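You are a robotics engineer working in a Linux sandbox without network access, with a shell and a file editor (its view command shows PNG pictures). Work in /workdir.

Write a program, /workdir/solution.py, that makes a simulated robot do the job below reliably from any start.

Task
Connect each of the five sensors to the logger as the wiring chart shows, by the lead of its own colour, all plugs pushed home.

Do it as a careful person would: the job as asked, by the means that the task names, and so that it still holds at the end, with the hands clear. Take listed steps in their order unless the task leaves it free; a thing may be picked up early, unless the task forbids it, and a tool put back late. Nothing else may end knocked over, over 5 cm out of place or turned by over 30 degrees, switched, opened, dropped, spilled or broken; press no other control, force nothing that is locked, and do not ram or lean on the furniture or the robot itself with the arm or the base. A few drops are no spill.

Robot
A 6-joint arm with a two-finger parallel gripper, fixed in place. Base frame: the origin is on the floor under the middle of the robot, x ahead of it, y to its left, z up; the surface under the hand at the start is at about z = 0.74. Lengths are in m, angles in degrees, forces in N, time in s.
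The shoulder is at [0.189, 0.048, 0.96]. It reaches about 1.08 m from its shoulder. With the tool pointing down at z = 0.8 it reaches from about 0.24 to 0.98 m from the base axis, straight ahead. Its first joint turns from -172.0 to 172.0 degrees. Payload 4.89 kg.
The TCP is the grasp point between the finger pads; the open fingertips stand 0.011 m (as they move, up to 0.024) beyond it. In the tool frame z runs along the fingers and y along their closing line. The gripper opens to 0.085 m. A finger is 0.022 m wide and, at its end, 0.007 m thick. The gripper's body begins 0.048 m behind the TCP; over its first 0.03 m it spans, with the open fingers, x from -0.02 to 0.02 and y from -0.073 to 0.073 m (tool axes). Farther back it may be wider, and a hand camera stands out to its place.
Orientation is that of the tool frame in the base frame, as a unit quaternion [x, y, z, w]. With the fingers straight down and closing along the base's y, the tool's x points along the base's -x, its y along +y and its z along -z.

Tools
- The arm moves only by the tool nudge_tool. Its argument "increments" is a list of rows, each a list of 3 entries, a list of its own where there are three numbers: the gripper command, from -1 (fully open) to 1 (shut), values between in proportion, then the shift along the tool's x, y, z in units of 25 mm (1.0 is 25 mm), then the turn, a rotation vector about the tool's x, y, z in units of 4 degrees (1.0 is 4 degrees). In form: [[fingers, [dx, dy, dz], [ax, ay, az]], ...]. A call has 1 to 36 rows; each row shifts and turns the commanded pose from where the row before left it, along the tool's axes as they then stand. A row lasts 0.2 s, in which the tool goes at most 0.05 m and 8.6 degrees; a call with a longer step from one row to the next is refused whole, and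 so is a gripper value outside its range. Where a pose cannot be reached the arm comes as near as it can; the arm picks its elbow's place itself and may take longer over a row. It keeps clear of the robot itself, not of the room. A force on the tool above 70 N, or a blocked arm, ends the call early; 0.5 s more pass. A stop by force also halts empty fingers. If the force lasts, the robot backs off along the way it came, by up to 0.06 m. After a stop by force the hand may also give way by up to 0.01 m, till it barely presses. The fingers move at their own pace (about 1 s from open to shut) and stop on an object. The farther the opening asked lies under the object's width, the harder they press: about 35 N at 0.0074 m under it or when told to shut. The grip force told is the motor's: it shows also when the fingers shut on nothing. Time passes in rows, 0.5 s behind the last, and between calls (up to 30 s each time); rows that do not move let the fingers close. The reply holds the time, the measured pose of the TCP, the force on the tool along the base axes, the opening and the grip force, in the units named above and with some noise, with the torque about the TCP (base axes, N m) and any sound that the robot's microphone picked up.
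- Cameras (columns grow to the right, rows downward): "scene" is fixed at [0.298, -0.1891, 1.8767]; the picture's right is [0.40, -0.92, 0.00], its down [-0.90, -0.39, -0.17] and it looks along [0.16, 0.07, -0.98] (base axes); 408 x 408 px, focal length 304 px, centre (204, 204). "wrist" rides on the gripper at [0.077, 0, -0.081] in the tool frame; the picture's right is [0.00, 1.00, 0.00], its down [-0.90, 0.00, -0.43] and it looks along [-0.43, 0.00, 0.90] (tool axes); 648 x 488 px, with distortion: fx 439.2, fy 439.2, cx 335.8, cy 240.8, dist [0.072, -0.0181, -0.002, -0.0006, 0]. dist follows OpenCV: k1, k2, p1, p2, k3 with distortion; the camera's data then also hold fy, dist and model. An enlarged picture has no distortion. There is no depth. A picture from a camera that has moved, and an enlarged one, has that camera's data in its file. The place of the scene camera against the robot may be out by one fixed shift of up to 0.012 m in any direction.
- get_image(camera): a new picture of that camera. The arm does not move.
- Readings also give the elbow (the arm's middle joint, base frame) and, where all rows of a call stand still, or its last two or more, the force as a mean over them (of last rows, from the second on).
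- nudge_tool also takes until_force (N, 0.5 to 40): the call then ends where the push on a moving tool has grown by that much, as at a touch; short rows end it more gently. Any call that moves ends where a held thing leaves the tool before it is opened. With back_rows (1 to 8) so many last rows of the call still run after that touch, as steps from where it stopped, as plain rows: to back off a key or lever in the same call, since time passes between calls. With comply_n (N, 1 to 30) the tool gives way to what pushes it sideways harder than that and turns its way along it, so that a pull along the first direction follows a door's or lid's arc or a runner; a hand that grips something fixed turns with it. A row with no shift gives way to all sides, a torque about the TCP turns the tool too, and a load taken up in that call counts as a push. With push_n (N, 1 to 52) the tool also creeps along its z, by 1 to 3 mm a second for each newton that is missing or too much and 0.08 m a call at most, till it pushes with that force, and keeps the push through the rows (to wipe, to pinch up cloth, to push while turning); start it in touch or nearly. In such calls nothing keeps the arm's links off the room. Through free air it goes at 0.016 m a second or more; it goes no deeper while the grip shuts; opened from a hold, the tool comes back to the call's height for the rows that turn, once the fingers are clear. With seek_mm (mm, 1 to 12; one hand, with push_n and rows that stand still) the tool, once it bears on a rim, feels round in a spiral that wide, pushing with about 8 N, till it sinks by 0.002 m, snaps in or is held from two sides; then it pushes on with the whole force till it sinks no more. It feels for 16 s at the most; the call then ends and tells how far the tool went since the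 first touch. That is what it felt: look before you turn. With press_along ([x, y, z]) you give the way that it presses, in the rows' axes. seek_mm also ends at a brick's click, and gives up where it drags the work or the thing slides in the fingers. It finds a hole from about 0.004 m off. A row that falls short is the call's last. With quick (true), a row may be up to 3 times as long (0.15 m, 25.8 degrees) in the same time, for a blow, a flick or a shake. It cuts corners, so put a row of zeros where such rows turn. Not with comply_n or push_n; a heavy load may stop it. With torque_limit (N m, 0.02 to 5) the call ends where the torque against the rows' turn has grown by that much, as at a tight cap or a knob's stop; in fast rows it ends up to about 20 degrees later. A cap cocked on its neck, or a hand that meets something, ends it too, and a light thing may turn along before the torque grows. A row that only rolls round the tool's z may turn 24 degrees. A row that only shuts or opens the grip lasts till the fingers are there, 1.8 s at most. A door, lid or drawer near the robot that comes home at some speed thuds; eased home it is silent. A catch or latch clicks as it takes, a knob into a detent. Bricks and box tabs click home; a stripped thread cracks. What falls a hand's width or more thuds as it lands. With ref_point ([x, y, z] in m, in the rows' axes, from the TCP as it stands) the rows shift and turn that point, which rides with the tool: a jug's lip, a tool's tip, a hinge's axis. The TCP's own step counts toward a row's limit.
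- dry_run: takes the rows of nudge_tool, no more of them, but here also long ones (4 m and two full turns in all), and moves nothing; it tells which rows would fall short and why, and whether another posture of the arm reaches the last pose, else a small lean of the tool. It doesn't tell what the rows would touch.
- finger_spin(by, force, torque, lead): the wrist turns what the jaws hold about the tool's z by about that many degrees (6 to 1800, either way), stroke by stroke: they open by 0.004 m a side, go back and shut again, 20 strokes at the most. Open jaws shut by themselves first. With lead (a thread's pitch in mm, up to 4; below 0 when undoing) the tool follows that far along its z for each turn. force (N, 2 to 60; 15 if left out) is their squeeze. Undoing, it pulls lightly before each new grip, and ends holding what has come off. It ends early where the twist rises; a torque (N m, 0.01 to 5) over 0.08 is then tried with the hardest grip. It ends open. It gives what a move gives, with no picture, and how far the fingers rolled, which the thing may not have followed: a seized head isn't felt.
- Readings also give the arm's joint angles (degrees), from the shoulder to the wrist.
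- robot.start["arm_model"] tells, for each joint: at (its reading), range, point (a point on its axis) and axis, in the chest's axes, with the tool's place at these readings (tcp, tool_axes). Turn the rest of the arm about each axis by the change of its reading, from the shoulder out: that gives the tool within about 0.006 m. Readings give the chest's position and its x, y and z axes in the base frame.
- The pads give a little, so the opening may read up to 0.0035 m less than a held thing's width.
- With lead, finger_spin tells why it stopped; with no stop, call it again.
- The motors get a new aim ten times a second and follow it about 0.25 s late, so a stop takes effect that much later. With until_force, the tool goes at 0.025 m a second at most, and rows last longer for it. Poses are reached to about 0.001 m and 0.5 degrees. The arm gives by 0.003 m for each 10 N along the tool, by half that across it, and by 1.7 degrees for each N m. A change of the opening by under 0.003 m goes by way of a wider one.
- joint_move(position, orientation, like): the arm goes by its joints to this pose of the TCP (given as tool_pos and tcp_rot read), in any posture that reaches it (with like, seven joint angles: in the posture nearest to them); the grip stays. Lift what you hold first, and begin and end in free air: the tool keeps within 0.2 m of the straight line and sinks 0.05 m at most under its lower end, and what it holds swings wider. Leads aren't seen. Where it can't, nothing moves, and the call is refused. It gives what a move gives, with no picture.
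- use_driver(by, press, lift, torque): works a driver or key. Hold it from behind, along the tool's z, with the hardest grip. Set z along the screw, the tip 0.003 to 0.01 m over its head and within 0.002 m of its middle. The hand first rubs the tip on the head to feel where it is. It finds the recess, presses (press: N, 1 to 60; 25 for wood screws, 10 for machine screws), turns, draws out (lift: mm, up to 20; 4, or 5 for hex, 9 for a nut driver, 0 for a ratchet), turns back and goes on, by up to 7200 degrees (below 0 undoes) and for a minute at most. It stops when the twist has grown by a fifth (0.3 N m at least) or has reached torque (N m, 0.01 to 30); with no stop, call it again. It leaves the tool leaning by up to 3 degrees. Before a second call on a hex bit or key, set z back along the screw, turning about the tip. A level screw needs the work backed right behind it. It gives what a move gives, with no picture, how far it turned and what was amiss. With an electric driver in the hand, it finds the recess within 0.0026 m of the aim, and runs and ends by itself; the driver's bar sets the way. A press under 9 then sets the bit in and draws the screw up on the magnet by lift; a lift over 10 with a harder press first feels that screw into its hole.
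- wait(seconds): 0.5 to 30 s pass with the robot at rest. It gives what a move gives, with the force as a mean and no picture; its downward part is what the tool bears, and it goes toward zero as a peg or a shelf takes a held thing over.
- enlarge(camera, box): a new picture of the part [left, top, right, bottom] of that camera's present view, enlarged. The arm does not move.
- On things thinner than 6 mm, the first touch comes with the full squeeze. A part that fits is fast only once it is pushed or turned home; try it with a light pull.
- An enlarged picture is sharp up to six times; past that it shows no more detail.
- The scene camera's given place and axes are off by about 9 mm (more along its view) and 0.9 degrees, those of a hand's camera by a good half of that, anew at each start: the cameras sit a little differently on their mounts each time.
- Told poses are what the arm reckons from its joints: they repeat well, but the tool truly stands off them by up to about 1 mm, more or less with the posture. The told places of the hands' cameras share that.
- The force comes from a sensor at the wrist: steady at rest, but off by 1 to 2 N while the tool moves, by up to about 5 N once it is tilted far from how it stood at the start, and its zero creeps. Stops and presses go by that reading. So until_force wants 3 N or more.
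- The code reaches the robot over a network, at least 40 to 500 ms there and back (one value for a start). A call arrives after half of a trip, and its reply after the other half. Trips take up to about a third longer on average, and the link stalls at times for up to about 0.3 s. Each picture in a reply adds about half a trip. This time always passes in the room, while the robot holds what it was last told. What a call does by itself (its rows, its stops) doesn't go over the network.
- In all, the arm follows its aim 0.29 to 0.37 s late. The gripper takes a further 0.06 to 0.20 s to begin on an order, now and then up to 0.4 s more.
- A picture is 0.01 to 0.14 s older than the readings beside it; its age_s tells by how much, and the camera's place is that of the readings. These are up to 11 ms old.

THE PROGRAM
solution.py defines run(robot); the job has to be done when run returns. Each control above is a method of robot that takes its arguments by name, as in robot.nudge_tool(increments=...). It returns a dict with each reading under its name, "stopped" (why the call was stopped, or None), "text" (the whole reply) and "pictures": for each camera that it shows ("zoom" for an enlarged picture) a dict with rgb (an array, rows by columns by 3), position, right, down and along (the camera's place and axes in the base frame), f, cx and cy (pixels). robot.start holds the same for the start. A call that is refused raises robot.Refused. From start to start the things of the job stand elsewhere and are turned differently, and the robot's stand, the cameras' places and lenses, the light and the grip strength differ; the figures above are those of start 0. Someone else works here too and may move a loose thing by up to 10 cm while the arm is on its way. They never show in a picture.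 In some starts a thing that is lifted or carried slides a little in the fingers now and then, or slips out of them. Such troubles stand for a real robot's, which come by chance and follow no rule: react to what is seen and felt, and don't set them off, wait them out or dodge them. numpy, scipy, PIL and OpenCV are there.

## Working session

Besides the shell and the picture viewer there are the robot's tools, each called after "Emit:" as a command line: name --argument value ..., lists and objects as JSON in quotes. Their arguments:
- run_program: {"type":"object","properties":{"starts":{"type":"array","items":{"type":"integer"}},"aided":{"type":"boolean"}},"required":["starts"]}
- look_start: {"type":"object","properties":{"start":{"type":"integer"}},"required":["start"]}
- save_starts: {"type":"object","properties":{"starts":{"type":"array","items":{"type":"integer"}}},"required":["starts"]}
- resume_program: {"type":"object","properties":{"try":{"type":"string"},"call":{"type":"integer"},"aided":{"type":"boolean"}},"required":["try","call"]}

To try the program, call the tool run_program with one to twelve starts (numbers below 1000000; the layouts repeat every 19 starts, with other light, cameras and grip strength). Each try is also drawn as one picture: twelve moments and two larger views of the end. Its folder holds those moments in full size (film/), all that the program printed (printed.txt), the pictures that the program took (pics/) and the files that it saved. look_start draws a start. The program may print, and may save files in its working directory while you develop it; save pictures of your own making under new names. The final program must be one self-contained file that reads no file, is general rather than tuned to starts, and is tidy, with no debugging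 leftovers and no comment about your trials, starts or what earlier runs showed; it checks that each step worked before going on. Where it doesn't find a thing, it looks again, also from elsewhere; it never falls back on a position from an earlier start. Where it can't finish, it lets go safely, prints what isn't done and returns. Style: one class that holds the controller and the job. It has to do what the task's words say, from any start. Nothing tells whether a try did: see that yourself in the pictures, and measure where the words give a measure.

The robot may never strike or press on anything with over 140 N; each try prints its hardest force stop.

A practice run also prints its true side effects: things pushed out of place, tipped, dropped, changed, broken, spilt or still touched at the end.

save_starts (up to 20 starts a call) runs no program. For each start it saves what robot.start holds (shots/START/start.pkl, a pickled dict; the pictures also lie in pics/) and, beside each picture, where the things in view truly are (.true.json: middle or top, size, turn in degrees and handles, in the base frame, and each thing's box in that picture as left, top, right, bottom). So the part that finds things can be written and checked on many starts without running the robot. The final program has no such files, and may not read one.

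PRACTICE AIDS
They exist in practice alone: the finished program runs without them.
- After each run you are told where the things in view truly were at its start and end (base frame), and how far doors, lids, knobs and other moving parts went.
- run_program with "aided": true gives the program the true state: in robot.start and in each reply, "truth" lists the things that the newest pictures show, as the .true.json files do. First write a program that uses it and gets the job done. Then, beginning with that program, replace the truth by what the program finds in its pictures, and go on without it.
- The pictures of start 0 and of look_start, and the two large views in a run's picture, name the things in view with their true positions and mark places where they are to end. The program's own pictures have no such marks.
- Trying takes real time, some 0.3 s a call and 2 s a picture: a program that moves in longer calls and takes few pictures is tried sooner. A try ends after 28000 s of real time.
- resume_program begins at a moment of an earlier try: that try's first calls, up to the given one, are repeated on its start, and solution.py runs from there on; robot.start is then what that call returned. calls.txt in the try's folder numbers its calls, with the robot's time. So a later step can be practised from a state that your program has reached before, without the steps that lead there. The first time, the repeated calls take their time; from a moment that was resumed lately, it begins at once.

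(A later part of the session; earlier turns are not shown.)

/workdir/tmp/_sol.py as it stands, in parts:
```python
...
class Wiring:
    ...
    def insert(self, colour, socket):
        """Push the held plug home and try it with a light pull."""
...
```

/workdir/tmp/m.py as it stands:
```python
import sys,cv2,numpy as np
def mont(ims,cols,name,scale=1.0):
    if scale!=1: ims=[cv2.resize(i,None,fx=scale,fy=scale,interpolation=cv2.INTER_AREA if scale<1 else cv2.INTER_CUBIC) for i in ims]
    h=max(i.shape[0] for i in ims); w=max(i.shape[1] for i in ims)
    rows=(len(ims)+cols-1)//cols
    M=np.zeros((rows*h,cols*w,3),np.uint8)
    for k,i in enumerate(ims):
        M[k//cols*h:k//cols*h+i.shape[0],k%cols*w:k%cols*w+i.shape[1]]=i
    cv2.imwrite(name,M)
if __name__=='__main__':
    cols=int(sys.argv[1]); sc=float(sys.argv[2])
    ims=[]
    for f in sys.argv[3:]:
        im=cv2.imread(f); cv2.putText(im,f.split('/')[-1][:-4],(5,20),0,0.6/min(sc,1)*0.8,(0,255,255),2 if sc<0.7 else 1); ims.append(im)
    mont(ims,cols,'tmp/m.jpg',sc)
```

View /workdir/runs/012_start0/film.png

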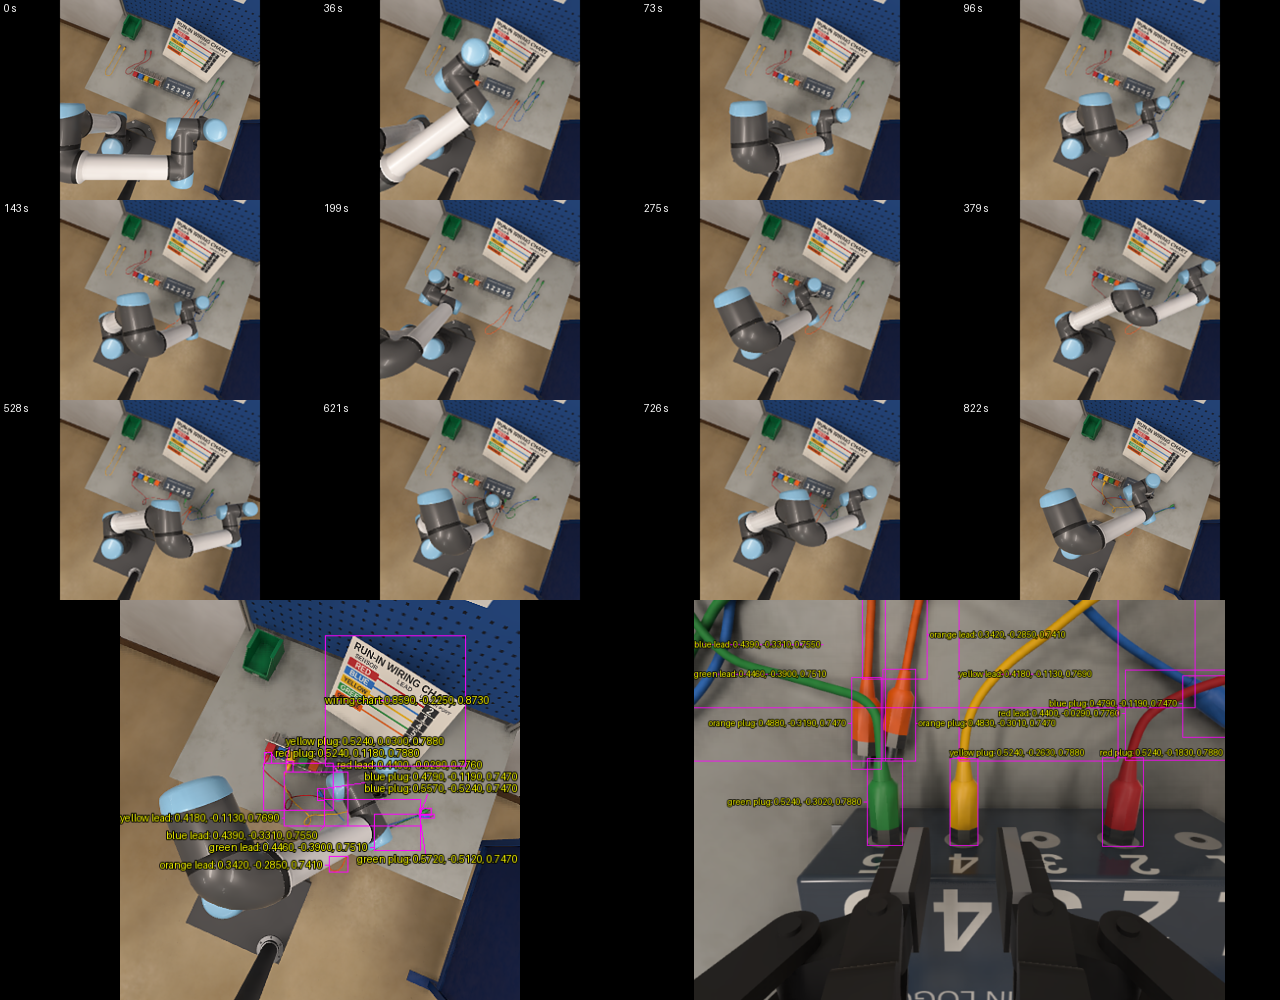

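```bash
cd /workdir && grep -n 'pick \[orange' runs/012_start0/log.txt | head -3; grep -n 'pick \[green' runs/012_start0/log.txt | head; awk 'NR>=60 && NR<=135' runs/012_start0/log.txt | cut -c1-230
```

```text
78:> pick [orange, {place=[ 0.4916 -0.3687  0.748 ] heading=-21 pitch=1.374 score=0.9239}] 
99:> pick [orange, {place=[ 0.492  -0.3687  0.7479] heading=-20.9 pitch=0.8033 score=0.9168}] 
124:> pick [orange, {place=[ 0.49   -0.3664  0.7478] heading=-22.28 pitch=0.7431 score=0.8513}] 
430:> pick [green, {place=[ 0.7692 -0.5243  0.7471] heading=-7.499 pitch=-0.3647 score=0.9354}] 
475:> pick [green, {place=[ 0.6789 -0.4792  0.7472] heading=-12.28 pitch=0.8451 score=0.9238}] 
495:> pick [green, {place=[ 0.6793 -0.4796  0.7473] heading=-12.04 pitch=0.4041 score=0.8652}] 
515:> pick [green, {place=[ 0.6796 -0.4795  0.7472] heading=-12.07 pitch=0.4701 score=0.9058}] 
539:> pick [green, {place=[ 0.679  -0.477   0.7472] heading=-15.7 pitch=0.6933 score=0.923}] 
559:> pick [green, {place=[ 0.679  -0.4769  0.7472] heading=-14.9 pitch=0.7253 score=0.9136}] 
583:> pick [green, {place=[ 0.6796 -0.4745  0.7472] heading=-15.29 pitch=0.626 score=0.9313}] 
603:> pick [green, {place=[ 0.6796 -0.4737  0.7472] heading=-14.03 pitch=0.5958 score=0.9165}] 
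    #42 nudge_tool 7 {until_force:4} t 62.8 [ 0.5043 -0.3981  0.764 ] F [-0.2 -0.5  0.6] op 0.0205 0 stopped in row 7: the force on the tool changed by as much as was asked; the commanded pose now lies on the row's line, as far al
    #43 nudge_tool 2  t 63.9 [ 0.5041 -0.3981  0.7651] F [-0.1 -0.4  0. ] op 0.0205 0 
    #44 nudge_tool 1  t 65.5 [ 0.5041 -0.3982  0.7651] F [-0.67 -0.62  0.43] op 0.0034 34.4 
< take_hold [{place=[ 0.5044 -0.3979  0.7641] angles=[-7.5137  0.      0.    ] opening=0.02 rise=0.0008 cost=0}] = 0.0034 (0.0s)
    #45 nudge_tool 2  t 66.7 [ 0.5044 -0.3984  0.7898] F [-0.9 -0.5 -0.7] op 0.0034 34.5 
    #46 nudge_tool 5  t 68.5 [ 0.4124 -0.3717  0.7899] F [ 0.6 -0.4 -0.5] op 0.0034 35 
    #47 nudge_tool 2  t 69.7 [ 0.4123 -0.3719  0.7697] F [ 0.1 -0.1  0.9] op 0.0034 34.8 
    #48 nudge_tool 1  t 71.1 [ 0.4123 -0.3719  0.7695] F [-0.04 -0.3   0.93] op 0.0236 0.1 
    #49 nudge_tool 5  t 72.8 [ 0.4121 -0.3716  0.8599] F [-0.2 -0.4 -1.1] op 0.0236 0 
< let_go [] = None (0.0s)
< tug  = [ 0.4611 -0.3573  0.7403] (0.6s)
> connect_one_end [orange] 
    #50 nudge_tool 7  t 75.1 [ 0.4268 -0.3569  1.0628] F [-0.8   0.27  0.21] op 0.0847 0 
    #51 get_image pic18
< loose_plugs [<view 18>, orange] = [{place=[ 0.4916 -0.3687  0.748 ] heading=-21 pitch=1.374 score=0.9239}, {place=[ 0.4558 -0.3771  0.7476] heading=-5.01 pitch=0.5011 score=0.9136}] (0.2s)
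< search [orange, [ 0.4611 -0.3573  0.7403]] = [{place=[ 0.4916 -0.3687  0.748 ] heading=-21 pitch=1.374 score=0.9239}, {place=[ 0.4558 -0.3771  0.7476] heading=-5.01 pitch=0.5011 score=0.9136}] (0.4s)
< plan_grip [{place=[ 0.4916 -0.3687  0.748 ] heading=-21 pitch=1.374 score=0.9239}] = {place=[ 0.4916 -0.3687  0.7635] angles=[-20.9998   0.       0.    ] opening=0.03 rise=0.001 cost=0.3807} (0.0s)
< plan_grip [{place=[ 0.4558 -0.3771  0.7476] heading=-5.01 pitch=0.5011 score=0.9136}] = {place=[ 0.4558 -0.3771  0.7635] angles=[-5.0102  0.      0.    ] opening=0.03 rise=0.0045 cost=2.432} (0.0s)
> pick [orange, {place=[ 0.4916 -0.3687  0.748 ] heading=-21 pitch=1.374 score=0.9239}] 
    #52 nudge_tool 7  t 77.8 [ 0.5006 -0.3724  0.8599] F [ 0.12 -1.02 -0.32] op 0.03 0.1 
    #53 get_image pic19
< loose_plugs [<view 19>, orange] = [{place=[ 0.4919 -0.3698  0.7485] heading=-21.19 pitch=0.9567 score=0.9959}, {place=[ 0.4563 -0.3784  0.7479] heading=-5.125 pitch=0.8196 score=0.9848}] (0.3s)
< plan_grip [{place=[ 0.4919 -0.3698  0.7485] heading=-21.19 pitch=0.9567 score=0.9959}] = {place=[ 0.4919 -0.3698  0.7635] angles=[-21.1868   0.       0.    ] opening=0.03 rise=0.0045 cost=2.02} (0.0s)
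    #54 nudge_tool 4  t 79.9 [ 0.4924 -0.3695  0.8232] F [-0.16 -0.59  0.5 ] op 0.03 0.1 
    #55 nudge_tool 12 {until_force:4} t 83.1 [ 0.4929 -0.37    0.772 ] F [-0.9 -0.3 -0.1] op 0.03 0 stopped in row 12: the force on the tool changed by as much as was asked; the commanded pose now lies on the row's line, as far al
! take_hold Trouble: the fingers met something on their way down
! pick Trouble: the fingers met something on their way down
! connect_one_end Trouble: the fingers met something on their way down
> recover [] 
    #56 nudge_tool 1  t 84.1 [ 0.4929 -0.3701  0.7723] F [-0.74 -0.35 -0.01] op 0.03 0 
    #57 nudge_tool 4  t 85.6 [ 0.4926 -0.3698  0.8604] F [-0.3  0.4 -0.4] op 0.03 0 
< let_go [] = None (0.0s)
> connect_one_end [orange] 
    #58 nudge_tool 7  t 88 [ 0.4566 -0.3679  1.0638] F [-0.8   0.46 -0.3 ] op 0.0851 0 
    #59 get_image pic20
< loose_plugs [<view 20>, orange] = [{place=[ 0.456  -0.3761  0.7476] heading=-3.01 pitch=0.1214 score=0.9484}, {place=[ 0.492  -0.3687  0.7479] heading=-20.9 pitch=0.8033 score=0.9168}] (0.3s)
< search [orange, [ 0.4916 -0.3687  0.748 ]] = [{place=[ 0.456  -0.3761  0.7476] heading=-3.01 pitch=0.1214 score=0.9484}, {place=[ 0.492  -0.3687  0.7479] heading=-20.9 pitch=0.8033 score=0.9168}] (0.4s)
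< plan_grip [{place=[ 0.456  -0.3761  0.7476] heading=-3.01 pitch=0.1214 score=0.9484}] = {place=[ 0.456  -0.3761  0.7635] angles=[-3.0104  0.      0.    ] opening=0.03 rise=0.0045 cost=2.258} (0.0s)
< plan_grip [{place=[ 0.492  -0.3687  0.7479] heading=-20.9 pitch=0.8033 score=0.9168}] = {place=[ 0.492  -0.3687  0.7635] angles=[-20.8998   0.       0.    ] opening=0.03 rise=0.001 cost=0.416} (0.0s)
> pick [orange, {place=[ 0.492  -0.3687  0.7479] heading=-20.9 pitch=0.8033 score=0.9168}] 
    #60 nudge_tool 7  t 90.7 [ 0.5014 -0.3723  0.8608] F [-0.04 -0.84 -0.2 ] op 0.03 0 
    #61 get_image pic21
< loose_plugs [<view 21>, orange] = [{place=[ 0.492  -0.3699  0.7487] heading=-21.28 pitch=0.9912 score=0.9914}, {place=[ 0.4563 -0.3775  0.7478] heading=-3.75 pitch=0.6398 score=0.9882}] (0.2s)
< plan_grip [{place=[ 0.492  -0.3699  0.7487] heading=-21.28 pitch=0.9912 score=0.9914}] = {place=[ 0.492  -0.3699  0.7635] angles=[-21.2774   0.       0.    ] opening=0.03 rise=0.0045 cost=2.043} (0.0s)
    #62 nudge_tool 4  t 92.8 [ 0.4913 -0.3699  0.8233] F [-0.44 -0.36  0.24] op 0.03 0.1 
    #63 nudge_tool 12 {until_force:4} t 96 [ 0.4919 -0.3706  0.7696] F [-0.7 -0.7 -0.1] op 0.03 0.1 
    #64 nudge_tool 7 {until_force:4} t 98.1 [ 0.492  -0.3705  0.7634] F [-0.4 -0.4  0.5] op 0.03 0 stopped in row 7: the force on the tool changed by as much as was asked; the commanded pose now lies on the row's line, as far alon
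    #65 nudge_tool 3  t 99.4 [ 0.4917 -0.3705  0.7679] F [ 0.1 -0.8 -0.3] op 0.03 0 
    #66 nudge_tool 1  t 105.2 [ 0.4917 -0.3705  0.768 ] F [-0.33 -0.7  -0.05] op 0.0194 35.2 
< take_hold [{place=[ 0.492  -0.3699  0.7635] angles=[-21.2774   0.       0.    ] opening=0.03 rise=0.0045 cost=2.043}] = 0.0194 (0.0s)
! pick Trouble: the fingers did not shut on the plug alone
! connect_one_end Trouble: the fingers did not shut on the plug alone
> recover [] 
    #67 nudge_tool 1  t 106.4 [ 0.4917 -0.3705  0.768 ] F [-0.41 -0.62  0.01] op 0.0236 0 
    #68 nudge_tool 5  t 108.2 [ 0.4915 -0.37    0.86  ] F [-0.6 -0.3 -0.4] op 0.0236 0 
< let_go [] = None (0.0s)
< put_down [] = None (0.0s)
> connect_one_end [orange] 
    #69 nudge_tool 7  t 110.3 [ 0.4568 -0.3676  1.0631] F [-1.03  0.15  0.44] op 0.0851 0.1 
    #70 get_image pic22
< loose_plugs [<view 22>, orange] = [{place=[ 0.4573 -0.3712  0.7476] heading=-6.255 pitch=-0.02104 score=0.9202}, {place=[ 0.49   -0.3664  0.7478] heading=-22.28 pitch=0.7431 score=0.8513}] (0.3s)
< search [orange, [ 0.492  -0.3687  0.7479]] = [{place=[ 0.4573 -0.3712  0.7476] heading=-6.255 pitch=-0.02104 score=0.9202}, {place=[ 0.49   -0.3664  0.7478] heading=-22.28 pitch=0.7431 score=0.8513}] (0.4s)
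< plan_grip [{place=[ 0.4573 -0.3712  0.7476] heading=-6.255 pitch=-0.02104 score=0.9202}] = {place=[ 0.4573 -0.3712  0.7635] angles=[-6.2553  0.      0.    ] opening=0.03 rise=0.0045 cost=2.399} (0.0s)
< plan_grip [{place=[ 0.49   -0.3664  0.7478] heading=-22.28 pitch=0.7431 score=0.8513}] = {place=[ 0.49   -0.3664  0.7635] angles=[-22.2793   0.       0.    ] opening=0.03 rise=0.001 cost=0.7433} (0.0s)
> pick [orange, {place=[ 0.49   -0.3664  0.7478] heading=-22.28 pitch=0.7431 score=0.8513}] 
    #71 nudge_tool 7  t 113.1 [ 0.4994 -0.3697  0.8603] F [-0.1  -0.81 -0.33] op 0.0296 0 
    #72 get_image pic23
< loose_plugs [<view 23>, orange] = [{place=[ 0.4573 -0.3721  0.7479] heading=-6.579 pitch=0.6014 score=0.9798}, {place=[ 0.4897 -0.367   0.7486] heading=-22.45 pitch=1.209 score=0.9405}] (0.2s)
< plan_grip [{place=[ 0.4897 -0.367   0.7486] heading=-22.45 pitch=1.209 score=0.9405}] = {place=[ 0.4897 -0.367   0.7635] angles=[-22.45   0.     0.  ] opening=0.03 rise=0.001 cost=0.2976} (0.0s)
    #73 nudge_tool 4  t 115.1 [ 0.49   -0.3672  0.8236] F [-0.46 -0.97  0.02] op 0.0296 0 
    #74 nudge_tool 12 {until_force:4} t 118.2 [ 0.4901 -0.3678  0.7746] F [-0.4 -0.5  0.5] op 0.0296 0.1 stopped in row 12: the force on the tool changed by as much as was asked; the commanded pose now lies on the row's line, as f
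! take_hold Trouble: the fingers met something on their way down
! pick Trouble: the fingers met something on their way down
! connect_one_end Trouble: the fingers met something on their way down
> recover [] 
    #75 nudge_tool 1  t 119.1 [ 0.4901 -0.3679  0.7751] F [-0.65 -0.4   0.48] op 0.0296 0 
```

```bash
cd /workdir && ls runs/012_start0/pics | head -60 | tr '\n' ' '; sed -n '475,480p;495,499p' runs/012_start0/log.txt | cut -c1-200
```

```text
000_scene.json 000_scene.png 000_wrist.json 000_wrist.png 003_wrist.json 003_wrist.png 006_wrist.json 006_wrist.png 008_wrist.json 008_wrist.png 016_wrist.json 016_wrist.png 018_wrist.json 018_wrist.png 021_wrist.json 021_wrist.png 023_wrist.json 023_wrist.png 025_wrist.json 025_wrist.png 028_wrist.json 028_wrist.png 031_wrist.json 031_wrist.png 033_wrist.json 033_wrist.png 036_wrist.json 036_wrist.png 038_wrist.json 038_wrist.png 041_wrist.json 041_wrist.png 043_wrist.json 043_wrist.png 045_wrist.json 045_wrist.png 048_wrist.json 048_wrist.png 063_wrist.json 063_wrist.png 065_wrist.json 065_wrist.png 073_wrist.json 073_wrist.png 076_wrist.json 076_wrist.png 087_wrist.json 087_wrist.png 090_wrist.json 090_wrist.png 097_wrist.json 097_wrist.png 100_wrist.json 100_wrist.png 107_wrist.json 107_wrist.png 109_wrist.json 109_wrist.png 116_wrist.json 116_wrist.png > pick [green, {place=[ 0.6789 -0.4792  0.7472] heading=-12.28 pitch=0.8451 score=0.9238}] 
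    #265 nudge_tool 8  t 410.1 [ 0.6884 -0.4809  0.8601] F [-0.13 -0.42  0.21] op 0.03 0.1 
    #266 get_image pic54
< loose_plugs [<view 54>, green] = [{place=[ 0.68   -0.4804  0.7467] heading=-12.51 pitch=-0.2555 score=0.9663}] (0.1s)
< plan_grip [{place=[ 0.68   -0.4804  0.7467] heading=-12.51 pitch=-0.2555 score=0.9663}] = {place=[ 0.68   -0.4804  0.7635] angles=[-12.5093   0.       0.    ] opening=0.03 rise=0.0045 cost=2.169} (0
    #267 nudge_tool 4  t 412 [ 0.6799 -0.4803  0.8234] F [-0.44  0.04  0.17] op 0.03 0.1 
> pick [green, {place=[ 0.6793 -0.4796  0.7473] heading=-12.04 pitch=0.4041 score=0.8652}] 
    #273 nudge_tool 7  t 422.2 [ 0.6889 -0.482   0.8601] F [-0.02 -0.3   0.05] op 0.0304 0.1 
    #274 get_image pic56
< loose_plugs [<view 56>, green] = [{place=[ 0.6799 -0.4805  0.7466] heading=-12.5 pitch=-0.134 score=0.9693}] (0.1s)
< plan_grip [{place=[ 0.6799 -0.4805  0.7466] heading=-12.5 pitch=-0.134 score=0.9693}] = {place=[ 0.6799 -0.4805  0.7635] angles=[-12.5021   0.       0.    ] opening=0.03 rise=0.0045 cost=2.154} (0.0
```

```bash
cd /workdir && cat > tmp/pic.py <<'E'
import sys,glob,cv2,numpy as np
sys.path.insert(0,'/workdir/tmp')
from m import mont
run=sys.argv[1]; cols=int(sys.argv[2]); sc=float(sys.argv[3])
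fs=sorted([f for f in glob.glob(f'/workdir/runs/{run}/pics/*.png') if not f.split('/')[-1].startswith('000_')],key=lambda f:int(f.split('/')[-1].split('_')[0]))
ims=[]
for a in sys.argv[4:]:
    im=cv2.imread(fs[int(a)-1]); im=(255*(im/255.)**0.8).astype(np.uint8)
    cv2.putText(im,a,(5,30),0,1.0,(0,255,255),2); ims.append(im)
mont(ims,cols,'/workdir/tmp/m.jpg',sc)
E
python3 tmp/pic.py 012_start0 3 0.75 19 23 25 54 56 71
```

```text
(no output)
```

View /workdir/tmp/m.jpg

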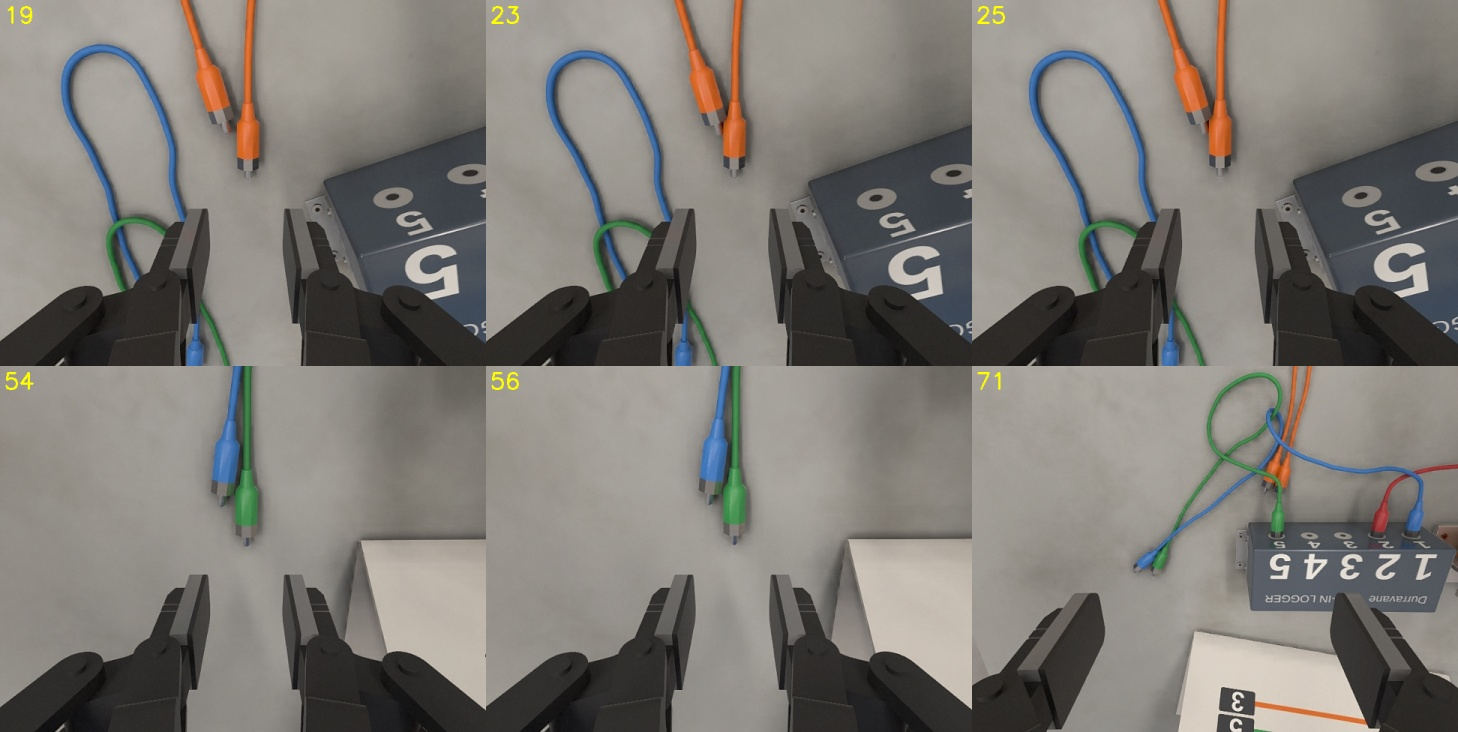

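```bash
cd /workdir && awk '/^> insert/{p=1} p{print} /^< insert/{p=0}' runs/012_start0/log.txt | grep -v 'held_plug\|enlarge' | cut -c1-150 | sed -e 's/nudge_tool//; s/op 0.01[0-9]* [0-9.]*//' | head -120
```

```text
> insert [red, {place=[0.5392 0.117  0.789 ] heading=0.2901}] 
    #128  2  t 202.6 [0.4935 0.1167 0.8072] F [-0.2  0.   0.3]  
    #130  3  t 204.2 [0.5002 0.1181 0.8063] F [-0.41 -0.06 -0.27]  
< line_up [red, {place=[0.5392 0.117  0.789 ] heading=0.2901}] = [0.5083 0.1182 0.8066] (0.1s)
    #131  6  t 206.2 [0.513  0.1178 0.8057] F [-3.12 -1.44 -0.64]  
    #132  5  t 207.9 [0.5207 0.1178 0.8058] F [-10.19  -0.97   1.44]  heard: snap
    #133  3  t 209.3 [0.5214 0.1181 0.8059] F [-13.21  -3.47   1.6 ]  
    #134  4  t 210.9 [0.5213 0.1181 0.8058] F [ 2.9  -2.41 -4.58]  
    #135  3  t 212.3 [0.5214 0.1181 0.8059] F [-3.32 -2.19 -2.77]  
< insert  = True (0.1s)
> insert [red, {place=[ 0.5398 -0.1841  0.7882] heading=0.2093}] 
    #158  2  t 246.7 [ 0.4935 -0.1843  0.8061] F [-0.5  0.1 -0.8]  
    #160  3  t 248.3 [ 0.5008 -0.1835  0.8058] F [-0.87 -0.18 -0.02]  
< line_up [red, {place=[ 0.5398 -0.1841  0.7882] heading=0.2093}] = [ 0.5088 -0.1833  0.8059] (0.1s)
    #161  6  t 250.3 [ 0.5132 -0.1838  0.8059] F [-3.31 -1.09 -0.65]  
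    #162  5  t 252.1 [ 0.5209 -0.1835  0.8058] F [-10.05  -1.73   1.51]  heard: snap
    #163  3  t 253.5 [ 0.521  -0.1835  0.8059] F [-15.55  -0.34   2.93]  
    #164  4  t 255.1 [ 0.5207 -0.1835  0.8056] F [ 1.48 -2.03 -1.25]  
    #165  9  t 257.6 [ 0.4928 -0.1835  0.8059] F [ 0.09  0.38 -0.33]  heard: pop
< insert  = False (0.1s)
> insert [red, {place=[ 0.5398 -0.1841  0.7882] heading=0.2093}] 
    #166  2  t 258.8 [ 0.4928 -0.1835  0.8059] F [ 0.1   0.35 -0.43]  
    #168  4  t 260.8 [ 0.5008 -0.1832  0.8056] F [-0.73  0.   -0.14]  
< line_up [red, {place=[ 0.5398 -0.1841  0.7882] heading=0.2093}] = [ 0.5091 -0.1833  0.8058] (0.1s)
    #169  6  t 262.8 [ 0.5134 -0.1837  0.8057] F [-3.74 -1.16  0.53]  
    #170  5  t 264.6 [ 0.521  -0.1837  0.8058] F [-10.33  -1.6    1.63]  heard: snap
    #171  3  t 266 [ 0.5211 -0.1837  0.8059] F [-17.8   -1.44   3.34]  
    #172  4  t 267.6 [ 0.5209 -0.1836  0.8056] F [ 1.66 -2.1  -1.31]  
    #173  9  t 270.1 [ 0.4933 -0.1833  0.8059] F [-0.32  0.17 -0.17]  heard: pop
< insert  = False (0.1s)
> insert [red, {place=[ 0.5398 -0.1841  0.7882] heading=0.2093}] 
    #174  2  t 271.3 [ 0.4933 -0.1833  0.8059] F [-0.37  0.38  0.04]  
    #176  3  t 272.9 [ 0.5007 -0.1832  0.8056] F [-0.33  0.06 -0.33]  
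< line_up [red, {place=[ 0.5398 -0.1841  0.7882] heading=0.2093}] = [ 0.5088 -0.1832  0.806 ] (0.1s)
    #177  6  t 274.9 [ 0.5134 -0.1835  0.8058] F [-3.86 -1.6  -0.53]  
    #178  5  t 276.6 [ 0.521  -0.1835  0.8059] F [-10.39  -1.36   1.84]  heard: snap
    #179  3  t 278 [ 0.5211 -0.1835  0.806 ] F [-17.59  -1.09   3.44]  
    #180  4  t 279.6 [ 0.5209 -0.1834  0.8057] F [ 1.94 -2.43 -0.99]  
    #181  9  t 282.2 [ 0.4929 -0.1833  0.8054] F [ 0.03  0.   -0.61]  heard: pop
< insert  = False (0.1s)
> insert [red, {place=[ 0.5398 -0.1841  0.7882] heading=0.2093}] 
    #216  2  t 337.2 [ 0.4936 -0.1842  0.8069] F [-0.3  0.3  0.9]  
    #218  3  t 338.7 [ 0.5015 -0.1833  0.8044] F [-0.79  0.25  0.23]  
< line_up [red, {place=[ 0.5398 -0.1841  0.7882] heading=0.2093}] = [ 0.5091 -0.1835  0.8052] (0.1s)
    #219  6  t 340.7 [ 0.5138 -0.1836  0.8051] F [-3.81 -0.84  0.19]  
    #220  5  t 342.5 [ 0.521  -0.1836  0.805 ] F [-10.64  -1.1    2.  ]  heard: snap
    #221  3  t 343.9 [ 0.5211 -0.1836  0.8051] F [-18.15  -1.22   3.98]  
    #222  4  t 345.4 [ 0.5209 -0.1835  0.8048] F [ 0.94 -2.5  -1.  ]  
    #223  9  t 348 [ 0.4937 -0.1839  0.8049] F [0.19 0.02 0.17]  heard: pop
< insert  = False (0.1s)
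> insert [red, {place=[ 0.5398 -0.1841  0.7882] heading=0.2093}] 
    #224  2  t 349.2 [ 0.4937 -0.1838  0.8049] F [0.07 0.04 0.23]  
    #226  4  t 351 [ 0.5017 -0.1836  0.8053] F [-0.66  0.44 -0.17]  
< line_up [red, {place=[ 0.5398 -0.1841  0.7882] heading=0.2093}] = [ 0.5093 -0.1835  0.8052] (0.1s)
    #227  6  t 352.9 [ 0.5132 -0.1838  0.8047] F [-4.01 -0.48 -0.8 ]  
    #228  5  t 354.7 [ 0.521  -0.1836  0.8052] F [-11.14  -0.99   1.98]  heard: snap
    #229  3  t 356.1 [ 0.5211 -0.1837  0.8053] F [-18.04  -0.49   3.18]  
    #230  4  t 357.7 [ 0.5208 -0.1837  0.805 ] F [ 3.81 -0.75 -1.57]  
    #231  3  t 359 [ 0.5209 -0.1836  0.8051] F [-3.68 -1.32  0.27]  
< insert  = True (0.1s)
> insert [green, {place=[ 0.5403 -0.3021  0.7878] heading=0.2093}] 
    #253  2  t 392.8 [ 0.4939 -0.3024  0.806 ] F [-0.1  0.1  0.6]  
    #255  3  t 394.4 [ 0.5012 -0.3023  0.8059] F [-0.53  0.09  0.33]  
< line_up [green, {place=[ 0.5403 -0.3021  0.7878] heading=0.2093}] = [ 0.509  -0.3025  0.8061] (0.1s)
    #256  6  t 396.3 [ 0.5134 -0.3024  0.8053] F [-2.75 -0.14 -1.18]  
    #257  5  t 398.1 [ 0.5204 -0.3024  0.8056] F [-10.06  -0.08   1.87]  heard: snap
    #258  3  t 399.5 [ 0.5215 -0.3026  0.8058] F [-13.94   0.74   2.42]  
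    #259  4  t 401 [ 0.5212 -0.3025  0.8055] F [ 4.83 -1.1  -1.23]  
    #260  3  t 402.4 [ 0.5213 -0.3025  0.8057] F [-2.93 -1.8  -1.89]  
< insert  = True (0.1s)
> insert [blue, {place=[ 0.5397 -0.1448  0.7884] heading=0.2093}] 
    #348  2  t 551.5 [ 0.494  -0.145   0.8067] F [-0.3 -0.3 -0.1]  
    #350  3  t 553 [ 0.5017 -0.1441  0.8056] F [-0.41 -0.53  0.22]  
< line_up [blue, {place=[ 0.5397 -0.1448  0.7884] heading=0.2093}] = [ 0.5096 -0.1438  0.8056] (0.1s)
    #351  6  t 555 [ 0.5132 -0.144   0.805 ] F [-3.57 -0.97 -1.72]  
    #352  5  t 556.8 [ 0.5208 -0.1438  0.8051] F [-11.23  -0.37   2.22]  heard: snap
    #353  3  t 558.1 [ 0.521  -0.1439  0.8052] F [-17.21  -0.15   3.22]  
    #354  4  t 559.7 [ 0.5205 -0.1439  0.8049] F [ 4.21 -0.82 -1.8 ]  
    #355  3  t 561.1 [ 0.5206 -0.1438  0.805 ] F [-2.94 -1.39  0.46]  
< insert  = True (0.1s)
> insert [yellow, {place=[0.5397 0.0297 0.7885] heading=0.2901}] 
    #472  2  t 764.5 [0.4938 0.0295 0.8069] F [-0.3 -0.1  0.6]  
    #474  3  t 766 [0.4998 0.0301 0.805 ] F [-0.25 -0.28  0.36]  
< line_up [yellow, {place=[0.5397 0.0297 0.7885] heading=0.2901}] = [0.5088 0.0302 0.8054] (0.1s)
    #475  6  t 768 [0.5128 0.03   0.8057] F [-3.84  0.2   1.66]  
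    #476  5  t 769.8 [0.5203 0.0299 0.8056] F [-10.36  -1.04   3.36]  heard: snap
    #477  3  t 771.2 [0.5204 0.0299 0.8057] F [-16.96  -1.66   5.41]  
    #478  4  t 772.8 [0.5201 0.0299 0.8053] F [ 4.52 -0.74 -0.03]  
    #479  3  t 774.2 [0.5202 0.0299 0.8054] F [-2.8  -1.29  2.43]  
< insert  = True (0.1s)
> insert [yellow, {place=[ 0.5401 -0.2628  0.7879] heading=0.2093}] 
    #503  2  t 809.5 [ 0.4943 -0.2626  0.8064] F [-0.7 -0.5  0.9]  
    #505  4  t 811.3 [ 0.5039 -0.2623  0.804 ] F [-0.81 -0.91  0.16]  
< line_up [yellow, {place=[ 0.5401 -0.2628  0.7879] heading=0.2093}] = [ 0.512  -0.2625  0.804 ] (0.1s)
    #506  6  t 813.2 [ 0.5151 -0.2629  0.8039] F [-3.64 -1.59  0.25]  
    #507  5  t 815 [ 0.5226 -0.2627  0.8043] F [-12.41  -2.29   2.89]  heard: snap
    #508  3  t 816.4 [ 0.5227 -0.2627  0.8043] F [-19.35  -1.82   4.63]  
    #509  5  t 818.2 [ 0.5224 -0.2628  0.804 ] F [ 2.84 -1.2  -0.81]  
    #510  3  t 819.5 [ 0.5224 -0.2628  0.8041] F [-3.   -1.23  1.24]  
< insert  = True (0.1s)
```

```bash
cd /workdir && python3 tmp/pic.py 012_start0 4 0.55 72 74 75 76 77 78 79 80 81 82 83 84
```

```text
(no output)
```

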